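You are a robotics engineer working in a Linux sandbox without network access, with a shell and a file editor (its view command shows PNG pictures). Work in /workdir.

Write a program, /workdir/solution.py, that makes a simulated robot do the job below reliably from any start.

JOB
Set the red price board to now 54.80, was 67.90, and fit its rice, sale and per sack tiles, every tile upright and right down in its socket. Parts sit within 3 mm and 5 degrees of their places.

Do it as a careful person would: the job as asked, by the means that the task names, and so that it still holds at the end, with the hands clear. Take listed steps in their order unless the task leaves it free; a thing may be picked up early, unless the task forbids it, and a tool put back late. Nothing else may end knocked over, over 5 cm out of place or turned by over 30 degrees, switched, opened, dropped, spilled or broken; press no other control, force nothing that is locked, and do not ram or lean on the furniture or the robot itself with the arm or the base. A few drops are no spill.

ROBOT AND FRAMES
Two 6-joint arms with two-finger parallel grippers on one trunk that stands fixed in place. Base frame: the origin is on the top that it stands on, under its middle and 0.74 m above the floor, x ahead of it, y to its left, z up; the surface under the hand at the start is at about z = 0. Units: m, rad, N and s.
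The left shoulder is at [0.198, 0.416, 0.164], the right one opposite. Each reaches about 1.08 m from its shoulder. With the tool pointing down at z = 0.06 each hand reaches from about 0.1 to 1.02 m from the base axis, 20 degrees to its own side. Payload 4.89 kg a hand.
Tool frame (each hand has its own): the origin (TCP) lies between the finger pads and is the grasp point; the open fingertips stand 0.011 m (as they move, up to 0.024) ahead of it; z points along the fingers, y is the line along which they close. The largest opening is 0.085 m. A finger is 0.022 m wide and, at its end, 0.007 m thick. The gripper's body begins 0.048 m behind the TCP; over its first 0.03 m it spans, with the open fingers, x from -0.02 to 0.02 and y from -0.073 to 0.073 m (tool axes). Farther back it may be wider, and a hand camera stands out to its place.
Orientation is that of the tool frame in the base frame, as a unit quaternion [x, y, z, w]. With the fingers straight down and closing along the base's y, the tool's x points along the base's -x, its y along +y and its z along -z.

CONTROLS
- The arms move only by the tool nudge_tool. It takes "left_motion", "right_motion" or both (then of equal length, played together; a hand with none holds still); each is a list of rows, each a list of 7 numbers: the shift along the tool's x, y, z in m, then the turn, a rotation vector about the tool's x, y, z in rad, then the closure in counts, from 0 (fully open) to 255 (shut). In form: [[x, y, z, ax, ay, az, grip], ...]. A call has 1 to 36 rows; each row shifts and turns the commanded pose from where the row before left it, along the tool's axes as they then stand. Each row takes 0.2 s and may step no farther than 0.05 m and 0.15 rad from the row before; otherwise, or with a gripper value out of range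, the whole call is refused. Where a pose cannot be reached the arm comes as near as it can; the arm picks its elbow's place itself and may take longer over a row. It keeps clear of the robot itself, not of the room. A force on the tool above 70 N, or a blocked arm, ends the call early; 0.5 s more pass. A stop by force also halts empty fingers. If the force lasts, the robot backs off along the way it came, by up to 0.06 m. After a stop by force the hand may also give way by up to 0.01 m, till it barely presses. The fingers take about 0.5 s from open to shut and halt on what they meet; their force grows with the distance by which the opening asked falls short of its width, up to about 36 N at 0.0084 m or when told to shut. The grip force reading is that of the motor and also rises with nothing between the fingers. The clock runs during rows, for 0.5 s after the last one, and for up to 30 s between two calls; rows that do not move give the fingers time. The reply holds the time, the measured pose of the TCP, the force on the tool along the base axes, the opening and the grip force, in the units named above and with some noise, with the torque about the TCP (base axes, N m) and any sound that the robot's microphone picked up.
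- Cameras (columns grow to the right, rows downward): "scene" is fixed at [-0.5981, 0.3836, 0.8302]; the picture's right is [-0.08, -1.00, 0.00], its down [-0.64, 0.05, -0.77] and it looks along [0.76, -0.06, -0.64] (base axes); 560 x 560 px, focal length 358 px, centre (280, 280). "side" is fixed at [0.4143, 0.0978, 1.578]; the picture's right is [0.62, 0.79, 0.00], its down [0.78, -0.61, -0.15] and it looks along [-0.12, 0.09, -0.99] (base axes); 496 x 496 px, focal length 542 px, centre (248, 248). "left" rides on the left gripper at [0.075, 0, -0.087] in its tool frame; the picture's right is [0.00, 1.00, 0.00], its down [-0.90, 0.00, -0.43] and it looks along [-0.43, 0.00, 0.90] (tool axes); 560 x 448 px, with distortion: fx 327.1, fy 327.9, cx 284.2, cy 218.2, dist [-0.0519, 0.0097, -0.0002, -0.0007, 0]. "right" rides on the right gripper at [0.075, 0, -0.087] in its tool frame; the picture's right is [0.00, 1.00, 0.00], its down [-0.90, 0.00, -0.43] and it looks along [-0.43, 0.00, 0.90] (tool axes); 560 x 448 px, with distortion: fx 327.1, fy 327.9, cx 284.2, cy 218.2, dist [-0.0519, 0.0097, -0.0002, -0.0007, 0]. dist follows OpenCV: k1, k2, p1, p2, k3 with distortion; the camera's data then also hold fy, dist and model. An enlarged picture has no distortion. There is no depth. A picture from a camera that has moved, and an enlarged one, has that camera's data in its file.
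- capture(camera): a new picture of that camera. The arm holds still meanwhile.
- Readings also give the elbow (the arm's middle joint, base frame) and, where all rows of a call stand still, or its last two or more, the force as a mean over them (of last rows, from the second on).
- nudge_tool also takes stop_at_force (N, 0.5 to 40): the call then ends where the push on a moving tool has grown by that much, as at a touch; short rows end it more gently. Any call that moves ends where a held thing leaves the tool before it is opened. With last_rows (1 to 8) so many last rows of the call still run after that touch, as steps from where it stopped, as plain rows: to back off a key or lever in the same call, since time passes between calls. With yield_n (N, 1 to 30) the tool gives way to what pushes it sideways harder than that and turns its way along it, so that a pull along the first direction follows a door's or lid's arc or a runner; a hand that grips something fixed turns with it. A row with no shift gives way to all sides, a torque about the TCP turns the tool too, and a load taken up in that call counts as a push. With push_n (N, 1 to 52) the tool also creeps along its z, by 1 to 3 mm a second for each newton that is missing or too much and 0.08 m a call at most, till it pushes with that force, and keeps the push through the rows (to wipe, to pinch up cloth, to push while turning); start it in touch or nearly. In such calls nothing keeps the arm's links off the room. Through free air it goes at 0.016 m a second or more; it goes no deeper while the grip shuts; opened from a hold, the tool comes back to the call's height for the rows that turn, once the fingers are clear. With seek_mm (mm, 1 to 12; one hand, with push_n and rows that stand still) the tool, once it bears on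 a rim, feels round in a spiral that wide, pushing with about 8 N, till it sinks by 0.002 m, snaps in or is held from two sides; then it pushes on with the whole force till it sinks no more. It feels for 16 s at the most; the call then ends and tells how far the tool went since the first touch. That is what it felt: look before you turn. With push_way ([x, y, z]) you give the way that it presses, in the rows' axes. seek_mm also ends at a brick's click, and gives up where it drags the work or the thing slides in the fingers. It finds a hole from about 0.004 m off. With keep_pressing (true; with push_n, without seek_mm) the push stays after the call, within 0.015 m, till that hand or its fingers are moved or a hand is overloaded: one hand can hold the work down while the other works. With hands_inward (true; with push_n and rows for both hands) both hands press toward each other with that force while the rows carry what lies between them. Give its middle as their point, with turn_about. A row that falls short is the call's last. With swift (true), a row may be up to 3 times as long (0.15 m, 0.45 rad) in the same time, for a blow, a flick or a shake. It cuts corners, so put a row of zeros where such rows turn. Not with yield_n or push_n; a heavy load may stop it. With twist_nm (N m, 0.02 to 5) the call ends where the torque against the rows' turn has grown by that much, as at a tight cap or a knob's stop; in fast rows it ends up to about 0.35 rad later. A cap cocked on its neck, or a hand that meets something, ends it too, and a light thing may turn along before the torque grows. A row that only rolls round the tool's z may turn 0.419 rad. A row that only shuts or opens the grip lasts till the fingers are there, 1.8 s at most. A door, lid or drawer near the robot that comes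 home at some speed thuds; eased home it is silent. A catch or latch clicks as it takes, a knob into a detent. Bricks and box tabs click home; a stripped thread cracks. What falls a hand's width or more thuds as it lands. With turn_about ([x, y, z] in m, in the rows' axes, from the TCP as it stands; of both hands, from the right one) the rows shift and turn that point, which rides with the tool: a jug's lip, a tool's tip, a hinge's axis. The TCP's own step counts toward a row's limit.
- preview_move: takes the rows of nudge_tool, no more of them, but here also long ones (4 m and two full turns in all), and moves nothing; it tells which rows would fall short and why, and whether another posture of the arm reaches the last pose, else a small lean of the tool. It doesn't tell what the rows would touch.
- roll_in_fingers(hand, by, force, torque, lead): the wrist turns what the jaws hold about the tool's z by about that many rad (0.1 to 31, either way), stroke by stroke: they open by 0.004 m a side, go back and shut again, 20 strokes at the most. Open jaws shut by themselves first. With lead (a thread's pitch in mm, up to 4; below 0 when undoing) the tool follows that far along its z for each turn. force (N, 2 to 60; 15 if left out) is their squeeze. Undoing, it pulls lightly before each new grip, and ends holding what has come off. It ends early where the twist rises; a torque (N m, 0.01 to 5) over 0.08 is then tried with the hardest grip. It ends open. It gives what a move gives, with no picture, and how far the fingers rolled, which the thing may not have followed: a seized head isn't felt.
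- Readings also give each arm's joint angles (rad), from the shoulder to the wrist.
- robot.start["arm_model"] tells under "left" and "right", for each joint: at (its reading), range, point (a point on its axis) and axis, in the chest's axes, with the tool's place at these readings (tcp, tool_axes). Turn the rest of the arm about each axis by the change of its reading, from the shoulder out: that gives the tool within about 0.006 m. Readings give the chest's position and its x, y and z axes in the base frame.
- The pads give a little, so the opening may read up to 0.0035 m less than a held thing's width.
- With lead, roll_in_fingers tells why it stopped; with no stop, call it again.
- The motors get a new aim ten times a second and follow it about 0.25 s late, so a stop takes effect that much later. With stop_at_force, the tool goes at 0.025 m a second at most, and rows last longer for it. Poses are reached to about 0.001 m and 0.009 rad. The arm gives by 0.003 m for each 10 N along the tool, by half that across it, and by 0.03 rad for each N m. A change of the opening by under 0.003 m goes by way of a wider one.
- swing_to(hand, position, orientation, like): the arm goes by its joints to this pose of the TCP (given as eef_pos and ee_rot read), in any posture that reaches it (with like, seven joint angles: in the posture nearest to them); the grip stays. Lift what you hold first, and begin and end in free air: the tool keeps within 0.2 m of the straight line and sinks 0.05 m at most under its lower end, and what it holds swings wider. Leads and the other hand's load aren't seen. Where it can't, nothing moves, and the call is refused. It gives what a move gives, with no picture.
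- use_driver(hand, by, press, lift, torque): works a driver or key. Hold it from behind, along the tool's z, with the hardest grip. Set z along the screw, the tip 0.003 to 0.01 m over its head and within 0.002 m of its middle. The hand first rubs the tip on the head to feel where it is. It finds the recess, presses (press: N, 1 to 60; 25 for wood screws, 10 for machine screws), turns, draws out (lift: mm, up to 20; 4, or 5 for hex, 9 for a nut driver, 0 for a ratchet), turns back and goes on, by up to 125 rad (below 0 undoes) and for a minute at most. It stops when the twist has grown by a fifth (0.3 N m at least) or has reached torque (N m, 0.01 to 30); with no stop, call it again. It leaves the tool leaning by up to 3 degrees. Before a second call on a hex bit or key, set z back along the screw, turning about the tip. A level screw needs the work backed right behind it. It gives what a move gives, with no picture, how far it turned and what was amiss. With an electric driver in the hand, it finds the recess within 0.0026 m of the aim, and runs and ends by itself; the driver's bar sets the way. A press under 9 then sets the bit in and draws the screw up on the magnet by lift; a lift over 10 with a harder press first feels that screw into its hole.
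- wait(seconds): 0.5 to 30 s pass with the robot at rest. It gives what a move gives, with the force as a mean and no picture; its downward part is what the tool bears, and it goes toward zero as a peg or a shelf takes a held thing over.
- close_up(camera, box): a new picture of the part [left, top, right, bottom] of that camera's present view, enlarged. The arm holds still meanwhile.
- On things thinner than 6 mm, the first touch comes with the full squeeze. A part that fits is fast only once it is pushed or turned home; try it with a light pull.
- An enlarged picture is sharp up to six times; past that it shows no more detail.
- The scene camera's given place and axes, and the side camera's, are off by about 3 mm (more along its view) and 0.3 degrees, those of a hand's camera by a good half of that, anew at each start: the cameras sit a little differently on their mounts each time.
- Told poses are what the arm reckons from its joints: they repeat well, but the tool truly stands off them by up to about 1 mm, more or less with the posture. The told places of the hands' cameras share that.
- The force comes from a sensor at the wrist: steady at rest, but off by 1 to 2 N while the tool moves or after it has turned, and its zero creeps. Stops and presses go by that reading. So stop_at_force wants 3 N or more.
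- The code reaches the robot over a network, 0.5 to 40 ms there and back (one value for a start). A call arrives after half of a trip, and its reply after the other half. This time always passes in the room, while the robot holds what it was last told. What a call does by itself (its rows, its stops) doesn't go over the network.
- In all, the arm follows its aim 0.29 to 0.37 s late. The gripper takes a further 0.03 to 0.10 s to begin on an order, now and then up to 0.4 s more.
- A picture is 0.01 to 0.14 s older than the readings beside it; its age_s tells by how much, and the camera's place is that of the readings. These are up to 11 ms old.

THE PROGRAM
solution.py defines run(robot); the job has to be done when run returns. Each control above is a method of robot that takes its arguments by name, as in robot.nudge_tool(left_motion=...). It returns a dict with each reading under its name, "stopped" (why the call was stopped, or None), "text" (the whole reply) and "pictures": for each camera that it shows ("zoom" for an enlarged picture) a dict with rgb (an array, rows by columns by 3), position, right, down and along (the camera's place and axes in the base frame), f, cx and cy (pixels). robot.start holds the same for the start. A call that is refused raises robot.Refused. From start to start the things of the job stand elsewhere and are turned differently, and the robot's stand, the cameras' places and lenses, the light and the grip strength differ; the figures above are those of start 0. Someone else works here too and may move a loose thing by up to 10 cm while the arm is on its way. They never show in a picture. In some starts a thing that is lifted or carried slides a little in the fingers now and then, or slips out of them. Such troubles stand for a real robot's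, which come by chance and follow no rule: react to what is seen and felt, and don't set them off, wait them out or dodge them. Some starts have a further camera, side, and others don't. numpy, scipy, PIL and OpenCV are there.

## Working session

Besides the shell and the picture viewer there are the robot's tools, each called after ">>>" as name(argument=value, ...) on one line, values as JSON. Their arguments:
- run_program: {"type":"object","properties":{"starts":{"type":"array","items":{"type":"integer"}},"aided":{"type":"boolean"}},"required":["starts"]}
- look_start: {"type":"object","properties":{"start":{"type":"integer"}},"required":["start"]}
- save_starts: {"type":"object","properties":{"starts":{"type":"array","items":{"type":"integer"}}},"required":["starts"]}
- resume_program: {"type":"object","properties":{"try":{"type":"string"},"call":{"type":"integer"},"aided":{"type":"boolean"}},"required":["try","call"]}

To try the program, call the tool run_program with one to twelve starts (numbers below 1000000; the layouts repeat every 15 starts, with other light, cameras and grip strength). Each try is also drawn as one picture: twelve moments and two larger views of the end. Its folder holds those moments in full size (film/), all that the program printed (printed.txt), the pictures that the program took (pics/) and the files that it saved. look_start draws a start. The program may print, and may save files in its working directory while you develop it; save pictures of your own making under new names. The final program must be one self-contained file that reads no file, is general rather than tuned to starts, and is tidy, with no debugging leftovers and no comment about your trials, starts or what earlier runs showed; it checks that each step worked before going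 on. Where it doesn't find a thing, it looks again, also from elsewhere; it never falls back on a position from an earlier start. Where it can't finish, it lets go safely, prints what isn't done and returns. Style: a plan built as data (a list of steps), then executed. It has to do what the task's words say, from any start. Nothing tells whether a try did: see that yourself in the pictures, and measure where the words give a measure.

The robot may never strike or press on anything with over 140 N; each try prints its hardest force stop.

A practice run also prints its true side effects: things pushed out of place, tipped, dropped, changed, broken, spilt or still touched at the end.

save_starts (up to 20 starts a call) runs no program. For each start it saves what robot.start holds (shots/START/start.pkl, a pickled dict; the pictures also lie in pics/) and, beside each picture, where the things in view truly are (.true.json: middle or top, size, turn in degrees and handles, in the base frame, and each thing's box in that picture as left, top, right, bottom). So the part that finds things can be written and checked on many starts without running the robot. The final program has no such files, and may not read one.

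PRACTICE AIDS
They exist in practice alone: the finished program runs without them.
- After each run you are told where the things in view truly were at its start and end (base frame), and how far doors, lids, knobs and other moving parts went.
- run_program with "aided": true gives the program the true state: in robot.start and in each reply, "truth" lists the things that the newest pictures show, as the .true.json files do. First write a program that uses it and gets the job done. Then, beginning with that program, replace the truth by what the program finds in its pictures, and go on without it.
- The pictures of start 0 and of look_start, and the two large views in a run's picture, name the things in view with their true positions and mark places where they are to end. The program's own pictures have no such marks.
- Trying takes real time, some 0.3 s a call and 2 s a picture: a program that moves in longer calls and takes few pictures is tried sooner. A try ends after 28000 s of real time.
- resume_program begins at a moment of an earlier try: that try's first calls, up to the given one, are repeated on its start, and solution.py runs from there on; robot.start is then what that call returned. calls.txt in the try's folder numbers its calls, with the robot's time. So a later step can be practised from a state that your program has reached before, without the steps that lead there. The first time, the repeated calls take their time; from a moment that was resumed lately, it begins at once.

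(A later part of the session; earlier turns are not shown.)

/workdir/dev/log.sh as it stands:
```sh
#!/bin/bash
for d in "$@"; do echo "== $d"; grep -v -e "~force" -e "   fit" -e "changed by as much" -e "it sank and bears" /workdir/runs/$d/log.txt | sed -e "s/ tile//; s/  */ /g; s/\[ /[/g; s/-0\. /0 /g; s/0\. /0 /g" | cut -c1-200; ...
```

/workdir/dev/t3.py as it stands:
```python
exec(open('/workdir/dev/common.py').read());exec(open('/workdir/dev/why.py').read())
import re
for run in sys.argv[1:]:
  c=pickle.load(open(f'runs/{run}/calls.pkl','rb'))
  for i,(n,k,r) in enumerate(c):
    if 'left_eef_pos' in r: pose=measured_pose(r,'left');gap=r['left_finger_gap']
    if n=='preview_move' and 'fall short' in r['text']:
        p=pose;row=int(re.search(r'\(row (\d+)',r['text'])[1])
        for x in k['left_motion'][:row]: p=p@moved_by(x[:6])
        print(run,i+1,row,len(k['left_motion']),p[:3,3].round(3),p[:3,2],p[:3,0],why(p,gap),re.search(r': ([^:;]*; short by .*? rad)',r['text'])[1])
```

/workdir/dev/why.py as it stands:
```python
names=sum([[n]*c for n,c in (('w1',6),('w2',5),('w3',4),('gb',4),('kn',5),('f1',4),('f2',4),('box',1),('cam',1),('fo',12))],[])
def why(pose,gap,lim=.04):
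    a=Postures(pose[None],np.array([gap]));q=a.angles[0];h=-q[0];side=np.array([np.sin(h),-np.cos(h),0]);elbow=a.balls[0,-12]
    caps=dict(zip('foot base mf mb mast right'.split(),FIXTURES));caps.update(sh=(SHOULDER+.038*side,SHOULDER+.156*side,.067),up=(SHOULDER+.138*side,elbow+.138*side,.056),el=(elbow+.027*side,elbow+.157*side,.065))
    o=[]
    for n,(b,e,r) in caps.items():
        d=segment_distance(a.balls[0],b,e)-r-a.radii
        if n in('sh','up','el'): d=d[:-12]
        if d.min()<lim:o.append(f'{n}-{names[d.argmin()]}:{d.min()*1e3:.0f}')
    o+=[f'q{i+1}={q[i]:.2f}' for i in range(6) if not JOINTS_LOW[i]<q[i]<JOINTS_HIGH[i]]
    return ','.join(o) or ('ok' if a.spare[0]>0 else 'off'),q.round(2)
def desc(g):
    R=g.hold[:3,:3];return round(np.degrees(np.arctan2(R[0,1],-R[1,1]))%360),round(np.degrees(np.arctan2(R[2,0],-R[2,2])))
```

>>> run_program(starts=[113,106,111,112])

```text
start 113: the program ran to its end; ended at 566 s after 359 calls; force stops 0; side effects: none; picture: runs/013_start113/film.png
truly, at the start (base frame, m): large five tile middle [0.376, 0.678, 0.009], turned -85.0 degrees; large four tile middle [0.372, 0.605, 0.009], turned 92.0 degrees; large eight tile middle [0.039, 0.633, 0.009], turned 28.0 degrees; large zero tile middle [0.389, 0.813, 0.009], turned 76.0 degrees; small six tile middle [0.315, 0.118, 0.009], turned -108.0 degrees; small seven tile middle [0.089, 0.314, 0.009], turned -129.0 degrees; small nine tile middle [0.085, 0.159, 0.009], turned 179.0 degrees; small zero tile middle [0.245, 0.12, 0.009], turned 110.0 degrees; rice name tile middle [0.461, 0.672, 0.008], turned -78.0 degrees; per sack tile middle [0.387, 0.065, 0.008], turned -30.0 degrees; round sale tile middle [0.454, 0.2,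 0.008], turned 121.0 degrees; large three tile middle [0.21, 0.78, 0.009], turned -100.0 degrees; long tongue middle [0.37, -0.045, 0.006], turned -90.0 degrees; large six tile middle [0.21, 0.695, 0.009], turned -102.0 degrees; small two tile middle [0.275, 0.055, 0.009], turned -65.0 degrees; small one tile middle [0.275, 0.2, 0.009], turned -98.0 degrees
truly, at the end (base frame, m): large five tile middle [0.291, 0.468, 0.061], turned -89.0 degrees; large four tile middle [0.292, 0.412, 0.061], turned -89.0 degrees; large eight tile middle [0.294, 0.346, 0.061], turned -89.0 degrees; large zero tile middle [0.295, 0.29, 0.061], turned -88.0 degrees; small six tile middle [0.223, 0.472, 0.036], turned -89.0 degrees; small seven tile middle [0.089, 0.314, 0.009], turned -129.0 degrees; small nine tile middle [0.225, 0.375, 0.036], turned -89.0 degrees; small zero tile middle [0.226, 0.33, 0.036], turned -89.0 degrees; rice name tile middle [0.36, 0.454, 0.085], turned -89.0 degrees; per sack tile middle [0.228, 0.285, 0.035], turned -88.0 degrees; round sale tile middle [0.364, 0.304, 0.085], turned -89.0 degrees; large three tile middle [0.21, 0.78, 0.009], turned -100.0 degrees; large six tile middle [0.21, 0.695, 0.009], turned -102.0 degrees
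ge '0' tile
[112] Trying to fit the large '0' tile: there is no way to grip the large '0' tile
[115] Trying to fit the large '0' tile: there is no way to grip the large '0' tile
[118] Trying to fit the large '0' tile: there is no way to grip the large '0' tile
[140] Trying to fit the small '7' tile: there is no room for this grip on the small '7' tile
[144] Trying to fit the small '7' tile: there is no room for this grip on the small '7' tile
[148] Trying to fit the small '7' tile: there is no room for this grip on the small '7' tile
[152] Trying to fit the small '7' tile: there is no room for this grip on the small '7' tile
[156] Trying to fit the small '7' tile: there is no room for this grip on the small '7' tile
[159] Trying to fit the small '7' tile: there is no room for this grip on the small '7' tile
[163] Trying to fit the small '7' tile: there is no room for this grip on the small '7' tile
[166] Trying to fit the small '7' tile: there is no room for this grip on the small '7' tile
[243] Trying to fit the round 'sale' tile: the socket of the round 'sale' tile can't be made out
[284] Trying to fit the round 'sale' tile: the socket of the round 'sale' tile can't be made out
[357] Trying to see that the board reads right: not in place: large '5' tile, large '4' tile, large '8' tile, large '0' tile, small '6' tile, small '7' tile, small '9' tile, sm
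[359] Not done: fit the large '0' tile
[359] Not done: fit the small '7' tile
[359] Not done: see that the board reads right

start 106: the program ran to its end; ended at 427 s after 261 calls; force stops 0; side effects: none; picture: runs/013_start106/film.png
truly, at the start (base frame, m): large five tile middle [0.425, 0.63, 0.009], turned -64.0 degrees; large four tile middle [0.33, 0.632, 0.009], turned -62.0 degrees; large eight tile middle [0.229, 0.6, 0.009], turned 141.0 degrees; large zero tile middle [0.311, 0.795, 0.009], turned 177.0 degrees; small six tile middle [0.232, 0.144, 0.009], turned -81.0 degrees; small seven tile middle [0.14, 0.295, 0.009], turned -50.0 degrees; small nine tile middle [0.1, 0.145, 0.009], turned -145.0 degrees; small zero tile middle [0.049, 0.239, 0.009], turned 143.0 degrees; rice name tile middle [0.525, 0.732, 0.008], turned -70.0 degrees; per sack tile middle [0.354, 0.152, 0.008], turned -44.0 degrees; round sale tile middle [0.434, 0.178, 0.008], turned -180.0 degrees; price board middle [0.292, 0.4, 0.047], turned -90.0 degrees; long tongue middle [0.37, -0.045, 0.006], turned -90.0 degrees; small two tile middle [0.275, 0.055, 0.009], turned -65.0 degrees; short tongue middle [0.365, -0.13, 0.006], turned -90.0 degrees; clamp knob middle [0.22, -0.09, 0.014], turned -90.0 degrees
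truly, at the end (base frame, m): large five tile middle [0.289, 0.471, 0.061], turned -90.0 degrees; large four tile middle [0.289, 0.415, 0.061], turned -90.0 degrees; large eight tile middle [0.289, 0.349, 0.061], turned -90.0 degrees; large zero tile middle [0.289, 0.293, 0.061], turned -90.0 degrees; small six tile middle [0.222, 0.477, 0.036], turned -90.0 degrees; small seven tile middle [0.222, 0.433, 0.036], turned -90.0 degrees; small nine tile middle [0.221, 0.379, 0.036], turned -90.0 degrees; small zero tile middle [0.221, 0.335, 0.036], turned -90.0 degrees; rice name tile middle [0.358, 0.456, 0.085], turned -90.0 degrees; per sack tile middle [0.221, 0.29, 0.035], turned -90.0 degrees; round sale tile middle [0.358, 0.305, 0.085], turned -91.0 degrees; large three tile middle [0.21, 0.78, 0.009], turned -100.0 degrees; large six tile middle [0.21, 0.695, 0.009], turned -102.0 degrees
[258] Trying to see that the board reads right: not in place: large '5' tile, large '4' tile, large '8' tile, large '0' tile, small '6' tile, small '7' tile, small '9' tile, sm
[261] Not done: see that the board reads right

start 111: the program ran to its end; ended at 682 s after 377 calls; force stops 0; side effects: none; picture: runs/013_start111/film.png
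truly, at the start (base frame, m): large five tile middle [0.303, 0.72, 0.009], turned 149.0 degrees; large four tile middle [0.342, 0.595, 0.009], turned 15.0 degrees; large eight tile middle [0.157, 0.623, 0.009], turned -175.0 degrees; large zero tile middle [0.321, 0.817, 0.009], turned -167.0 degrees; small six tile middle [0.356, 0.18, 0.009], turned -70.0 degrees; small seven tile middle [0.133, 0.278, 0.009], turned 22.0 degrees; small nine tile middle [0.101, 0.088, 0.009], turned 132.0 degrees; small zero tile middle [0.166, 0.163, 0.009], turned 89.0 degrees; rice name tile middle [0.442, 0.637, 0.008], turned 111.0 degrees; per sack tile middle [0.441, 0.168, 0.008], turned -171.0 degrees; round sale tile middle [0.507, 0.349, 0.008], turned -21.0 degrees; long tongue middle [0.37, -0.045, 0.006], turned -90.0 degrees; large three tile middle [0.21, 0.78, 0.009], turned -100.0 degrees; small two tile middle [0.275, 0.055, 0.009], turned -65.0 degrees; short tongue middle [0.365, -0.13, 0.006], turned -90.0 degrees; clamp knob middle [0.22, -0.09, 0.014], turned -90.0 degrees
truly, at the end (base frame, m): large five tile middle [0.293, 0.468, 0.061], turned -88.0 degrees; large four tile middle [0.295, 0.413, 0.061], turned -88.0 degrees; large eight tile middle [0.297, 0.346, 0.061], turned -88.0 degrees; large zero tile middle [0.298, 0.291, 0.061], turned -88.0 degrees; small six tile middle [0.225, 0.472, 0.036], turned -88.0 degrees; small seven tile middle [0.227, 0.428, 0.036], turned -88.0 degrees; small nine tile middle [0.228, 0.375, 0.036], turned -88.0 degrees; small zero tile middle [0.23, 0.33, 0.036], turned -88.0 degrees; rice name tile middle [0.362, 0.455, 0.085], turned -88.0 degrees; per sack tile middle [0.231, 0.286, 0.035], turned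 -88.0 degrees; round sale tile middle [0.367, 0.306, 0.085], turned -89.0 degrees; large three tile middle [0.21, 0.78, 0.009], turned -100.0 degrees; large six tile middle [0.21, 0.695, 0.009], turned -102.0 degrees
[36] Trying to fit the large '5' tile: the fingers didn't close on the large '5' tile
[121] Trying to fit the large '8' tile: the large '8' tile doesn't sit right down in its socket
[127] Trying to fit the large '8' tile: there is no room for this grip on the large '8' tile
[198] Trying to fit the small '6' tile: there is no room for this grip on the small '6' tile
[375] Trying to see that the board reads right: not in place: large '5' tile, large '4' tile, large '8' tile, large '0' tile, small '6' tile, small '7' tile, small '9' tile, sm
[377] Not done: see that the board reads right

start 112: the program ran to its end; ended at 669 s after 427 calls; force stops 0; side effects: none; picture: runs/013_start112/film.png
truly, at the start (base frame, m): large five tile middle [0.362, 0.786, 0.009], turned -45.0 degrees; large four tile middle [0.335, 0.692, 0.009], turned -97.0 degrees; large eight tile middle [0.218, 0.703, 0.009], turned -7.0 degrees; large zero tile middle [0.361, 0.941, 0.009], turned -82.0 degrees; small six tile middle [0.368, 0.314, 0.009], turned -88.0 degrees; small seven tile middle [0.179, 0.27, 0.009], turned -139.0 degrees; small nine tile middle [0.136, 0.137, 0.009], turned -87.0 degrees; small zero tile middle [0.138, 0.199, 0.009], turned -56.0 degrees; rice name tile middle [0.527, 0.815, 0.008], turned -53.0 degrees; per sack tile middle [0.437, 0.193, 0.008], turned -161.0 degrees; round sale tile middle [0.464, 0.296, 0.008], turned 143.0 degrees; short tongue middle [0.365, -0.03, 0.006], turned -90.0 degrees;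 long tongue middle [0.37, 0.055, 0.006], turned -90.0 degrees; large three tile middle [0.21, 0.88, 0.009], turned -100.0 degrees; clamp knob middle [0.22, 0.01, 0.014], turned -90.0 degrees; large six tile middle [0.21, 0.795, 0.009], turned -102.0 degrees
truly, at the end (base frame, m): large five tile middle [0.289, 0.571, 0.061], turned -90.0 degrees; large four tile middle [0.289, 0.514, 0.061], turned -90.0 degrees; large eight tile middle [0.289, 0.449, 0.061], turned -90.0 degrees; large zero tile middle [0.289, 0.393, 0.061], turned -90.0 degrees; small six tile middle [0.222, 0.577, 0.036], turned -90.0 degrees; small seven tile middle [0.221, 0.533, 0.036], turned -90.0 degrees; small nine tile middle [0.13, 0.537, 0.009], turned -80.0 degrees; small zero tile middle [0.221, 0.435, 0.036], turned -90.0 degrees; rice name tile middle [0.358, 0.555, 0.085], turned -90.0 degrees; per sack tile middle [0.221, 0.389, 0.035], turned -90.0 degrees; round sale tile middle [0.358, 0.405, 0.085], turned -90.0 degrees; large six tile middle [0.21, 0.795, 0.009], turned -102.0 degrees; large three tile middle [0.21, 0.88, 0.009], turned -100.0 degrees; price board middle [0.293, 0.5, 0.047], turned -90.0 degrees
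[159] Trying to fit the small '9' tile: the socket is out of reach as the small '9' tile is held
[177] Trying to fit the small '9' tile: the socket is out of reach as the small '9' tile is held
[195] Trying to fit the small '9' tile: the socket is out of reach as the small '9' tile is held
[213] Trying to fit the small '9' tile: the socket is out of reach as the small '9' tile is held
[231] Trying to fit the small '9' tile: the socket is out of reach as the small '9' tile is held
[249] Trying to fit the small '9' tile: the socket is out of reach as the small '9' tile is held
[267] Trying to fit the small '9' tile: the socket is out of reach as the small '9' tile is held
[285] Trying to fit the small '9' tile: the socket is out of reach as the small '9' tile is held
[304] Trying to fit the small '0' tile: the socket of the small '0' tile can't be made out
[379] Trying to fit the round 'sale' tile: the fingers didn't close on the round 'sale' tile
[425] Trying to see that the board reads right: not in place: large '5' tile, large '4' tile, large '8' tile, large '0' tile, small '6' tile, small '7' tile, small '9' tile, sm
[427] Not done: fit the small '9' tile
[427] Not done: see that the board reads right
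```

```bash
cd /workdir; dev/log.sh 013_start113 | cut -c1-150 | sed 's/Trying to fit the//'
```

```text
== 013_start113
[26 32s] board @[289.4 398.4 58. ]/-90/20 [-0.3 -0.1 -2.1 0.4 2.1 -4.1] 0.88
[26 32s] survey 0.69 15
[26 32s] grip large '5' G(270,20,5) False
[29 41s] examine large '5' @[376.5 675.8 16. ]/-85/0 [-0.6 -0.4 0 0 0 0 ]
[37 52s] socket @[285.6 468.4 67.4]/-90/20 [0.3 0.7 -0.1 0 0 0 ] 1.00
[37 52s] inhand large '5' @[347.4 468.2 125.9]/-90/20 [1. 0 0.1 0.4 0 0.5]
[40 59s] lowered @[286.3 468.1 67.6]/-90/20 [-0.3 0.3 0.2 0.1 0.1 0 ]
[43 62s] released @[286.3 468.1 67.6]/-90/20 [-0.1 -0.3 0.3 0.1 0.4 0 ]
[43 62s] grip large '4' G(270,20,5) False
[46 69s] examine large '4' @[372.9 603.4 16. ]/92/0 [0.8 1.4 0 0 0 0 ]
[54 84s] socket @[286.6 412.1 67.6]/-90/20 [0 -0.4 0 -0.2 -0.2 0 ] 0.95
[54 84s] inhand large '4' @[348.5 412.7 126.9]/-90/20 [1.5 -2.6 0.5 -0.2 0.5 0.3]
[57 91s] lowered @[286.2 412. 67.5]/-90/20 [-0.3 0.2 0.5 0 0 0.1]
[60 94s] released @[286.2 412. 67.5]/-90/20 [-0.4 -0.4 0.6 0 2. -0.1]
[60 94s] grip large '8' G(270,20,5) False
[63 99s] examine large '8' @[40 631.1 16. ]/28/0 [-0.6 2.2 0 0 0 0.1]
[71 112s] socket @[286.5 346. 67.6]/-90/20 [0.1 -0.2 0 -0.1 0 0 ] 1.00
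[71 112s] inhand large '8' @[347.9 345.9 126.5]/-90/20 [1.2 -0.5 0.8 -1.4 0.3 0.3]
[74 119s] lowered @[286.3 345.9 67.5]/-90/20 [-0.2 0.3 0.7 -0.2 0 0.1]
[77 123s] released @[286.3 345.9 67.5]/-90/20 [-0.2 -0.4 0.7 -0.9 -0.2 0 ]
[77 123s] grip large '0' G(180,20,5) False
[81 128s] examine large '0' @[389.1 811.2 16. ]/76/0 [0.9 0.1 0 0 0 0.3]
[89 142s] socket @[286.5 289.9 67.7]/-90/20 [-0.2 -1. -0.1 -0.1 0 -0.2] 0.79
[89 142s] inhand large '0' @[348.5 290.5 126.6]/-90/20 [1. -0.8 -0.2 0.2 0.7 -0.2]
[92 148s] lowered @[285.6 290.2 67.3]/-90/20 [0.2 0.8 5.5 0 0.3 0.2]
[93 166s] sought @[285.6 290.2 67.3]/-90/20 [2.3 6.1 -2.4 0.4 -0.4 2.8]
[97 171s] released @[285.6 290.2 67.3]/-90/20 [2. 5.8 -1.5 0 0.8 2.2]
[97 171s] >>>  large '0': the large '0' tile doesn't sit right down in its socket
[100 175s] search large '0' @[292.7 288.5 73.1]/-88/20
[100 175s] >>>  large '0': there is no way to grip the large '0' tile
[103 178s] search large '0' @[293.1 288.4 73.2]/-88/20
[103 178s] >>>  large '0': there is no way to grip the large '0' tile
[106 181s] search large '0' @[293. 288.4 73.2]/-88/20
[106 181s] >>>  large '0': there is no way to grip the large '0' tile
[109 184s] search large '0' @[293. 288.4 73.2]/-88/20
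[109 184s] >>>  large '0': there is no way to grip the large '0' tile
[112 186s] search large '0' @[293. 288.4 73.2]/-88/20
[112 186s] >>>  large '0': there is no way to grip the large '0' tile
[115 189s] search large '0' @[293.1 288.4 73.2]/-88/20
[115 189s] >>>  large '0': there is no way to grip the large '0' tile
[118 192s] search large '0' @[293.1 288.4 73.2]/-88/20
[118 192s] >>>  large '0': there is no way to grip the large '0' tile
[118 192s] grip small '6' G(270,42,5) False
[121 195s] examine small '6' @[316.2 115.9 16. ]/-108/0 [0.1 -1.3 0 0 0 0.1]
[129 207s] socket @[217.6 474. 42.5]/-90/20 [3.6 3.8 -0.9 0.1 0.6 1.6] 0.68
[129 207s] inhand small '6' @[264.8 474.6 96.3]/-90/20 [1.1 -0.6 0 -0.9 0 0.1]
[132 214s] lowered @[221.5 470.4 43. ]/-88/20 [-0.6 -0.2 -0.4 -0.1 0.2 -0.3]
[135 217s] released @[221.5 470.4 43. ]/-88/20 [-0.7 -0.6 -0.6 -0.6 0 -0.3]
[135 217s] grip small '7' G(270,48,5) False
[139 221s] examine small '7' @[87.9 312.7 16. ]/-129/0 [-0.2 1.2 0 0 0 0.1]
[140 221s] >>>  small '7': there is no room for this grip on the small '7' tile
[140 221s] grip small '7' G(270,48,3) False
[143 223s] examine small '7' @[89. 312.1 16. ]/-129/0 [0.1 -0.3 0 0 0 0 ]
[144 223s] >>>  small '7': there is no room for this grip on the small '7' tile
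[144 223s] grip small '7' G(270,48,5) False
[147 225s] examine small '7' @[88.7 312.2 16. ]/-129/0 [0 -0.1 0 0 0 0 ]
[148 225s] >>>  small '7': there is no room for this grip on the small '7' tile
[148 225s] grip small '7' G(270,54,5) True
[151 227s] examine small '7' @[88.6 312.3 16. ]/-129/0 [-0.2 -0.1 0 0 0 0 ]
[152 227s] >>>  small '7': there is no room for this grip on the small '7' tile
[152 227s] grip small '7' G(270,54,3) True
[155 229s] examine small '7' @[88.7 312.5 16. ]/-129/0 [0 0.1 0 0 0 0 ]
[156 229s] >>>  small '7': there is no room for this grip on the small '7' tile
[156 229s] grip small '7' G(90,-42,5) True
[159 236s] examine small '7' @[88.7 312.5 16. ]/-129/0 [-1. -1.1 0 0 0 0.1]
[159 236s] >>>  small '7': there is no room for this grip on the small '7' tile
[159 236s] grip small '7' G(270,46,5) True
[162 244s] examine small '7' @[88.5 313.9 16. ]/-129/0 [0.9 1. 0 0 0 -0.1]
[163 244s] >>>  small '7': there is no room for this grip on the small '7' tile
[163 244s] grip small '7' G(90,-42,3) True
[166 251s] examine small '7' @[88.7 312.6 16. ]/-129/0 [-0.6 -1.6 0 0 0 0 ]
[166 251s] >>>  small '7': there is no room for this grip on the small '7' tile
[166 251s] grip small '9' G(0,15,5) True
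[169 257s] examine small '9' @[84.8 156.9 16. ]/179/0 [0 -0.5 0 0 0 0 ]
[178 273s] laid @[132.5 207.5 16. ]/180/0 [-0.1 -0.3 -0.3 -0.1 0.1 -0.1]
[180 277s] grip small '9' G(270,48,5) False
[184 282s] examine small '9' @[132.5 207.5 16. ]/180/0 [0.8 1.4 0 0 0 -0.1]
[192 294s] socket @[224.4 372.5 43.2]/-88/20 [0 -0.9 -0.2 0.2 0.2 -0.1] 0.40
[192 294s] inhand small '9' @[272. 374.1 96.3]/-89/20 [1.4 -2. -0.4 -0.8 0.2 0.1]
[195 301s] lowered @[223.6 372.5 42.7]/-88/20 [0.5 0.2 0.4 0 0 -0.1]
[198 304s] released @[223.6 372.5 42.7]/-88/20 [0.1 -0.2 -0.2 -2.6 1.2 -0.2]
[198 304s] grip small '0' G(270,42,5) False
[201 310s] examine small '0' @[246.1 117.7 16. ]/110/0 [2.2 1.9 0 0 0 0.1]
[209 324s] socket @[224.9 328.5 42.7]/-88/20 [0 -0.4 0.3 0 0 0 ] 0.68
[209 324s] inhand small '0' @[271.3 329.4 95.4]/-88/20 [1. -2.1 1. -0.3 0 -0.1]
[212 330s] lowered @[224.4 328.5 42.8]/-88/20 [-0.1 0.4 0.5 -0.4 -0.3 -0.3]
[215 334s] released @[224.4 328.5 42.8]/-88/20 [0 -0.3 0.3 -0.1 0.4 -0.1]
[215 334s] grip long 'rice' G(0,10,5) False
[218 338s] examine long 'rice' @[462.2 669.9 16. ]/-78/0 [-1.3 -0.9 0 0 0 0 ]
[226 349s] socket @[357.1 453.3 92.5]/-88/20 [0.2 0.3 0.5 0 -0.1 0.2] 0.69
[226 349s] inhand long 'rice' @[398.1 454.4 143.5]/-89/20 [0 0 -1.6 -0.2 1. 0.2]
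[229 356s] lowered @[357.2 453.1 93.1]/-88/20 [-0.5 0.3 -0.9 -0.1 0.4 0 ]
[232 360s] released @[357.2 453.1 93.1]/-88/20 [-0.3 -0.2 -0.8 0 0.5 -0.1]
[232 360s] grip round 'sale' G(150,20,5) False
[235 363s] examine round 'sale' @[455.4 199.6 16. ]/121/0 [0.9 1.2 0 0 0 0.1]
[243 378s] socket @[361.9 303.1 93.3]/-88/20 [0.3 1.1 -0.2 0 -0.1 -0.3] 0.07
[243 378s] >>>  round 'sale': the socket of the round 'sale' tile can't be made out
[247 388s] laid @[492.5 297.5 16. ]/0/0 [-0.1 -0.2 0.7 0.1 0.1 -0.3]
[273 419s] board @[293.6 396.5 58. ]/-88/20 [-0.8 -0.1 -2.2 1. 4.2 -6.4] 0.73
[273 419s] survey 0.69 15
[273 419s] grip round 'sale' G(150,20,5) False
[276 430s] examine round 'sale' @[494. 296.3 16. ]/-0/0 [-1.8 -0.6 0 0 0 0 ]
[284 442s] socket @[361.8 303.7 92.4]/-88/20 [1.2 0.9 0 0 -0.1 -0.1] 0.07
[284 442s] >>>  round 'sale': the socket of the round 'sale' tile can't be made out
[288 452s] laid @[492.5 297.5 16. ]/0/0 [-0.8 0.1 -0.2 0.1 0.1 -0.1]
[314 487s] board @[293.8 396.3 58. ]/-89/20 [0.1 -0.3 -2.1 0.6 0.1 1.2] 0.74
[314 487s] survey 0.69 15
[314 487s] grip round 'sale' G(150,20,5) False
[317 498s] examine round 'sale' @[490.9 296. 16. ]/-1/0 [0.5 0.2 0 0 0 0 ]
[325 510s] socket @[361.2 302.9 92.4]/-89/20 [-0.2 -1.4 0.2 0 0 -0.1] 0.38
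[325 510s] inhand round 'sale' @[409.1 303.9 146.1]/-89/20 [0.7 -0.9 0.7 -0.1 -0.4 -0.2]
[328 517s] lowered @[359.8 303. 92.1]/-89/20 [0.2 0.1 0.9 0 -0.3 0.1]
[331 520s] released @[359.8 303. 92.1]/-89/20 [0.2 -0.1 0.7 0.1 -0.4 -0.1]
[331 520s] grip blue 'per sack' G(180,28,5) False
[334 524s] examine blue 'per sack' @[385.6 63. 16. ]/-30/0 [0.2 0.8 0 0 0 -0.2]
[342 536s] socket @[223.9 283.9 42.6]/-89/20 [-0.1 0.3 0 0 0 -0.1] 0.75
[342 536s] inhand blue 'per sack' @[259.3 285. 91.9]/-89/20 [0.8 -0.9 0 0.1 -2.1 0.1]
[345 542s] lowered @[224.2 284. 42.7]/-89/20 [0.5 0 0.1 -0.2 0 0.2]
[348 546s] released @[224.2 284. 42.7]/-89/20 [0.3 -0.3 -1.1 -0.7 -1.1 0.5]
[357 560s] board @[293.7 396.2 58. ]/-88/20 [-0.1 0 -2. 1.4 1.2 -4. ] 0.70
[357 560s] inspect large '5' @[288.2 466.1 67.4]/-88/20 [2.2 0.5 3. 0 0 -0.3] [0.8 0.9 3. 0 0 -0.4] [-1. 0.2 3. 0 0 -0.1]
[357 560s] inspect large '4' @[289.9 410.1 67.4]/-88/20 [1.7 0.5 3. 0 0 -0.2] [0.3 0.9 3. 0 0 -0.1] [-1.3 0.1 3. 0 0 -0.2]
[357 560s] inspect large '8' @[291.8 344.1 67.4]/-88/20 [0.9 0.4 3. 0 0 -0.1] [-0.4 0.7 3. 0 0 0.1] [-2. 0 3. 0 0 0.1]
[357 560s] inspect large '0' @[293.4 288.2 67.4]/-88/20 [0.2 0.6 3. 0 0 0.5] [-1. 0.9 3. 0 0 0.8] [-2.3 0.2 3. 0 0 0.7]
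[357 560s] inspect small '6' @[220.4 470.1 42.8]/-88/20 [1.7 1.2 3. 0 0 -1.1] [0.3 1.6 3. 0 0 -0.9] [-1.3 0.7 3. 0 0 -0.6]
[357 560s] inspect small '7' @[221.7 426.1 42.8]/-88/20
[357 560s] inspect small '9' @[223.3 372.1 42.8]/-88/20 [0.6 1.1 3. 0 0 -0.5] [-2.1 0.6 3. 0 0 -0.3]
[357 560s] inspect small '0' @[224.6 328.1 42.8]/-88/20 [0.9 1. 3. 0 0 -0.2] [-0.3 1.4 3. 0 0 -0.2] [-1.6 5.2 3. 0 0 179.9]
[357 560s] inspect long 'rice' @[357.2 453.1 92.4]/-88/20 [2.4 0 3. 0 0 -0.1] [0.9 0.3 3. 0 0 -0.1] [-0.8 -0.3 3. 0 0 0 ]
[357 560s] inspect round 'sale' @[361.6 303.2 92.4]/-88/20 [0.8 -0.3 3. 0 0 -0.2] [-0.2 0 3. 0 0 -0.2] [-1.7 -0.5 3. 0 0 -0.2]
[357 560s] inspect blue 'per sack' @[225.9 283.2 42.8]/-88/20 [0.2 0.9 3. 0 0 0.2] [-0.8 1.3 3. 0 0 0.2]
[357 560s] >>> Trying to see that the board reads right: not in place: large '5', large '4' tile, large '8' tile, large '0' tile, small '6' tile, smal
[359 566s] >>> Not done: fit the large '0'
[359 566s] >>> Not done: fit the small '7'
[359 566s] >>> Not done: see that the board reads right
```

```bash
cd /workdir && dev/log.sh 013_start111 013_start112 013_start106 | sed 's/Trying to fit the//' | grep -v -e inspect -e examine -e laid| awk '/sought|>>>|==|board/{print p3; print p2; print p1; print; p1=p2=p3=""; next}{p3=p2;p2=p1;p1=$0}' | grep -v '^$' | cut -c1-130 | head -90; python3 dev/t3.py 013_start113 013_start111 013_start112 013_start106 | sed "s/the arm would meet the robot's//; s/013_start//; s/array//"
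```

```text
== 013_start111
[26 33s] board @[291.8 400.1 58. ]/-90/20 [0 1. -2.7 1.5 -0.4 -0.7] 0.80
[26 33s] survey 0.69 15
[26 33s] grip large '5' G(270,20,5) False
[34 56s] gap -11.60
[36 59s] >>>  large '5': the fingers didn't close on the large '5' tile
[113 195s] socket @[288.6 348.1 67.5]/-90/20 [0.1 0.1 0.3 -0.2 -0.2 0 ] 1.00
[113 195s] inhand large '8' @[349.4 348.1 125.7]/-90/20 [0 -0.7 0.1 -1.4 0 0 ]
[116 201s] lowered @[288.6 348. 67.8]/-90/20 [0.2 -0.3 4.8 -0.1 -0.1 0 ]
[117 219s] sought @[288.6 348. 67.8]/-90/20 [1.7 4.6 -0.9 0.7 0.3 1.1]
[121 224s] released @[288.6 348. 67.8]/-90/20 [1.7 4.7 -1.1 -0.8 0.4 1.2]
[121 224s] >>>  large '8': the large '8' tile doesn't sit right down in its socket
[124 227s] search large '8' @[294.5 346.4 73.1]/-89/20
[124 227s] grip large '8' G(270,48,5) False
[127 230s] >>>  large '8': there is no room for this grip on the large '8' tile
[171 307s] socket @[295.4 290.2 67.7]/-89/20 [1.2 -0.9 0.4 -0.1 -0.1 -0.2] 0.83
[171 307s] inhand large '0' @[357.6 291.2 125.9]/-89/20 [0.6 1.1 0.9 -0.2 0.7 -0.2]
[174 312s] lowered @[294.5 289. 67.7]/-89/20 [0.2 0.6 4.9 0.3 0.2 0 ]
[175 320s] sought @[294.5 289. 67.7]/-89/20 [-0.3 3.1 0.2 0 -0.1 0.8]
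[178 324s] released @[294.5 289. 67.7]/-89/20 [0 2.3 -0.4 -0.2 0.5 0.7]
[178 324s] grip small '6' G(0,0,5) True
[194 361s] grip small '6' G(270,42,5) False
[198 370s] >>>  small '6': there is no room for this grip on the small '6' tile
[273 498s] socket @[228.7 373.3 42.4]/-88/20 [0.1 -0.9 -0.8 0 0.1 -0.1] 0.82
[273 498s] inhand small '9' @[275. 374.8 96. ]/-88/20 [0 -0.7 -0.5 -0.7 0.1 -0.3]
[276 504s] lowered @[228.1 373.2 41.4]/-88/20 [0.3 -0.2 6.3 -0.2 0.2 -0.2]
[277 511s] sought @[228.1 373.2 41.4]/-88/20 [-0.4 0.3 1.4 -1.4 -0.6 0.1]
[306 558s] socket @[229.7 329.2 41.3]/-88/20 [1.9 -1.4 0.4 0 0 0 ] 0.63
[306 558s] inhand small '0' @[276.4 330.8 94.4]/-88/20 [-0.4 0.7 -0.2 0.1 -2.6 0.3]
[309 564s] lowered @[228.3 327.3 41.3]/-88/20 [0.5 0.1 2.7 -0.1 -0.1 -0.4]
[310 571s] sought @[228.3 327.3 41.3]/-88/20 [-0.8 1. 2.1 -0.2 -0.7 -0.1]
[360 651s] inhand blue 'per sack' @[263.7 285.4 91.8]/-88/20 [0.8 0.9 -0.2 0.1 -2.7 -0.1]
[363 658s] lowered @[229.9 283.8 42.5]/-88/20 [0.1 -0.2 0 0.1 0 -0.1]
[366 661s] released @[229.9 283.8 42.5]/-88/20 [-0.3 -0.1 -0.6 -0.5 -1.3 0 ]
[375 676s] board @[298.4 398.9 58. ]/-88/20 [0.3 0.8 -2.5 2.4 -1.2 2.5] 0.85
[375 676s] >>> Trying to see that the board reads right: not in place: large '5', large '4' tile, large '8' tile, large '0' tile, 
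[377 682s] >>> Not done: see that the board reads right
== 013_start112
[26 32s] board @[291.6 500.6 58. ]/-91/20 [0.1 1. -2.4 -0.8 -2.7 7.8] 0.96
[55 83s] socket @[286.9 516. 67.2]/-90/20 [-0.2 0.2 -0.8 0.2 0.1 -0.1] 0.76
[55 83s] inhand large '4' @[348.4 515.4 126.4]/-90/20 [1. 0 -0.3 -0.2 1.5 -0.2]
[58 90s] lowered @[287.4 516.2 66.5]/-90/20 [-0.4 0 1.7 -0.1 0 -0.1]
[59 95s] sought @[287.4 516.2 66.5]/-90/20 [0.1 -0.4 1.2 0.1 0.9 -0.3]
[147 243s] grip small '9' G(270,35,5) False
[158 259s] socket @[220.4 479.8 42.8]/-91/20 [-0.1 0.6 -0.1 0 0 0 ] 0.82
[158 259s] inhand small '9' @[266.4 479.7 96.4]/-90/20 [-1. 0 -1.4 -1.7 0.2 -0.5]
[159 259s] >>>  small '9': the socket is out of reach as the small '9' tile is held
[165 271s] grip small '9' G(270,35,5) False
[176 283s] socket @[221. 479.8 42.9]/-91/20 [-0.1 0.2 -0.2 0.1 0 0 ] 0.72
[176 283s] inhand small '9' @[268.1 479.2 96.7]/-91/20 [-1.1 -0.4 -0.9 -2. 0.2 -0.4]
[177 283s] >>>  small '9': the socket is out of reach as the small '9' tile is held
[183 295s] grip small '9' G(270,35,5) False
[194 308s] socket @[221.3 479.9 42.8]/-91/20 [0 -0.2 0.1 0 -0.1 0 ] 0.69
[194 308s] inhand small '9' @[267.7 479.3 96.5]/-91/20 [-0.9 -0.7 -1. -1.4 0.2 -0.6]
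[195 308s] >>>  small '9': the socket is out of reach as the small '9' tile is held
[201 320s] grip small '9' G(270,35,5) False
[212 332s] socket @[221.1 479.9 42.8]/-91/20 [-0.1 -0.1 -0.1 0 0 0 ] 0.76
[212 332s] inhand small '9' @[267.9 479.5 96.5]/-90/20 [-1. -1.1 -0.8 -1.3 0.2 -0.5]
[213 332s] >>>  small '9': the socket is out of reach as the small '9' tile is held
[219 344s] grip small '9' G(270,35,5) False
[230 357s] socket @[221. 480 42.7]/-91/20 [0.1 0 0.2 0 0 0 ] 0.74
[230 357s] inhand small '9' @[266.9 479.5 96.5]/-91/20 [-1. -1. -0.4 -2. 0.2 -0.3]
[231 357s] >>>  small '9': the socket is out of reach as the small '9' tile is held
[237 369s] grip small '9' G(270,35,5) False
[248 382s] socket @[220.9 479.9 42.9]/-91/20 [0.1 0 0 0 0 0 ] 0.76
[248 382s] inhand small '9' @[267.8 479.5 97.2]/-90/20 [-0.9 -0.9 -0.7 -2. 0.2 -0.6]
[249 382s] >>>  small '9': the socket is out of reach as the small '9' tile is held
[255 394s] grip small '9' G(270,35,5) False
[266 406s] socket @[220.9 479.8 42.9]/-91/20 [-0.2 0.1 -0.2 0 0 0 ] 0.69
[266 406s] inhand small '9' @[267.6 478.9 96.3]/-91/20 [-1.2 -0.9 -1.5 -1.5 0.2 -0.7]
[267 406s] >>>  small '9': the socket is out of reach as the small '9' tile is held
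[273 418s] grip small '9' G(270,35,5) False
[284 431s] socket @[221.1 479.9 42.8]/-91/20 [0.1 0 -0.1 0 0 0 ] 0.75
[284 431s] inhand small '9' @[267.3 478.7 96.8]/-91/20 [-1.3 -1.5 -1.2 -1.2 0.2 -0.9]
[285 431s] >>>  small '9': the socket is out of reach as the small '9' tile is held
[291 443s] grip small '0' G(270,48,5) False
[304 466s] socket @[220.6 435.8 42.8]/-91/20 [-0.1 0.2 -0.7 0 0.1 0 ] 0.24
[304 466s] >>>  small '0': the socket of the small '0' tile can't be made out
[335 513s] board @[292.2 501.2 58. ]/-90/20 [-0.9 0.7 -2.5 -1.5 1. -1.8] 0.97
[370 576s] released @[356.6 555.8 92.6]/-90/20 [-0.3 -0.4 0 0 0.3 -0.1]
[370 576s] grip round 'sale' G(0,20,5) False
[377 588s] gap -11.90
[379 591s] >>>  round 'sale': the fingers didn't close on the round 'sale' tile
[410 640s] inhand blue 'per sack' @[254.2 390.1 91.8]/-90/20 [-0.8 0.9 -0.5 1.3 0.4 -0.2]
[413 646s] lowered @[220.8 390.3 42. ]/-90/20 [0.1 -0.5 0.7 0.1 -0.1 0 ]
[416 650s] released @[220.8 390.3 42. ]/-90/20 [0.3 -0.3 0.2 0.8 0.2 -0.1]
[425 662s] board @[292. 501. 58.]/-90/20 [-0.9 0.9 -2.5 -1. 0.5 1.7] 0.88
[425 662s] >>> Trying to see that the board reads right: not in place: large '5', large '4' tile, large '8' tile, large '0' tile, 
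[427 669s] >>> Not done: fit the small '9'
[427 669s] >>> Not done: see that the board reads right
113 140 1 2 [0.11 0.3  0.06] [-0.58  0.47 -0.67] [-0.52  0.42  0.75] ('sh-cam:33', ([ 0.44, -0.16,  2.55,  1.56,  1.75, -0.16]))  body; short by 0.009 m and 0.0 rad
113 144 1 2 [0.11 0.3  0.06] [-0.58  0.47 -0.67] [-0.52  0.42  0.75] ('sh-cam:33', ([ 0.44, -0.16,  2.55,  1.56,  1.75, -0.16]))  body; short by 0.008 m and 0.0 rad
113 148 2 2 [0.11 0.3  0.03] [-0.58  0.47 -0.67] [-0.52  0.42  0.75] ('foot-f1:34,sh-cam:30', ([ 0.44, -0.05,  2.59,  1.7 ,  1.75, -0.16]))  body; short by 0.028 m and 0.0 rad
113 152 1 2 [0.11 0.3  0.06] [-0.63  0.51 -0.59] [-0.45  0.37  0.81] ('ok', ([ 0.45, -0.03,  2.51,  1.55,  1.76, -0.14]))  body; short by 0.008 m and 0.0 rad
113 156 1 2 [0.11 0.3  0.06] [-0.63  0.51 -0.59] [-0.46  0.37  0.81] ('ok', ([ 0.45, -0.03,  2.51,  1.56,  1.75, -0.14]))  body; short by 0.007 m and 0.0 rad
113 163 2 2 [0.11 0.3  0.03] [-0.56  0.46 -0.69] [-0.54  0.43  0.72] ('foot-f1:32,sh-cam:25', ([ 0.43, -0.08,  2.61,  1.74,  1.75, -0.17]))  body; short by 0.032 m and 0.0 rad
112 159 2 3 [0.21 0.48 0.09] [-0.23 -0.01 -0.97] [-0.97  0.    0.23] ('base-cam:27,sh-kn:17,up-kn:28', ([-0.97, -0.81,  2.68,  1.73,  1.76, -0.95]))  body; short by 0.006 m and 0.0 rad
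112 177 2 3 [0.21 0.48 0.09] [-0.22 -0.01 -0.97] [-0.97  0.01  0.22] ('base-cam:28,sh-kn:18,up-kn:29', ([-0.97, -0.81,  2.68,  1.73,  1.75, -0.96]))  body; short by 0.006 m and 0.0 rad
112 195 2 3 [0.21 0.48 0.09] [-0.24 -0.01 -0.97] [-0.97  0.01  0.24] ('base-cam:29,sh-kn:19,up-kn:31', ([-0.96, -0.79,  2.67,  1.73,  1.76, -0.95]))  body; short by 0.005 m and 0.0 rad
112 213 2 3 [0.21 0.48 0.09] [-0.23 -0.01 -0.97] [-0.97  0.    0.23] ('base-cam:29,sh-kn:20,up-kn:32', ([-0.95, -0.79,  2.67,  1.74,  1.76, -0.94]))  body; short by 0.004 m and 0.0 rad
112 231 2 3 [0.21 0.48 0.09] [-0.22 -0.01 -0.97] [-0.97  0.01  0.22] ('base-cam:27,sh-kn:17,up-kn:28', ([-0.97, -0.81,  2.68,  1.73,  1.75, -0.97]))  body; short by 0.006 m and 0.0 rad
112 249 2 3 [0.21 0.48 0.09] [-0.22 -0.01 -0.97] [-0.98  0.    0.22] ('base-cam:27,sh-kn:17,up-kn:28', ([-0.97, -0.81,  2.68,  1.73,  1.75, -0.96]))  body; short by 0.006 m and 0.0 rad
112 267 2 3 [0.21 0.48 0.09] [-0.23 -0.01 -0.97] [-0.97  0.    0.23] ('base-cam:28,sh-kn:18,up-kn:29', ([-0.96, -0.8 ,  2.67,  1.73,  1.75, -0.95]))  body; short by 0.005 m and 0.0 rad
112 285 2 3 [0.21 0.48 0.09] [-0.24 -0.02 -0.97] [-0.97 -0.    0.24] ('base-cam:29,sh-kn:20,up-kn:31', ([-0.96, -0.79,  2.67,  1.73,  1.75, -0.94]))  body; short by 0.004 m and 0.0 rad
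```

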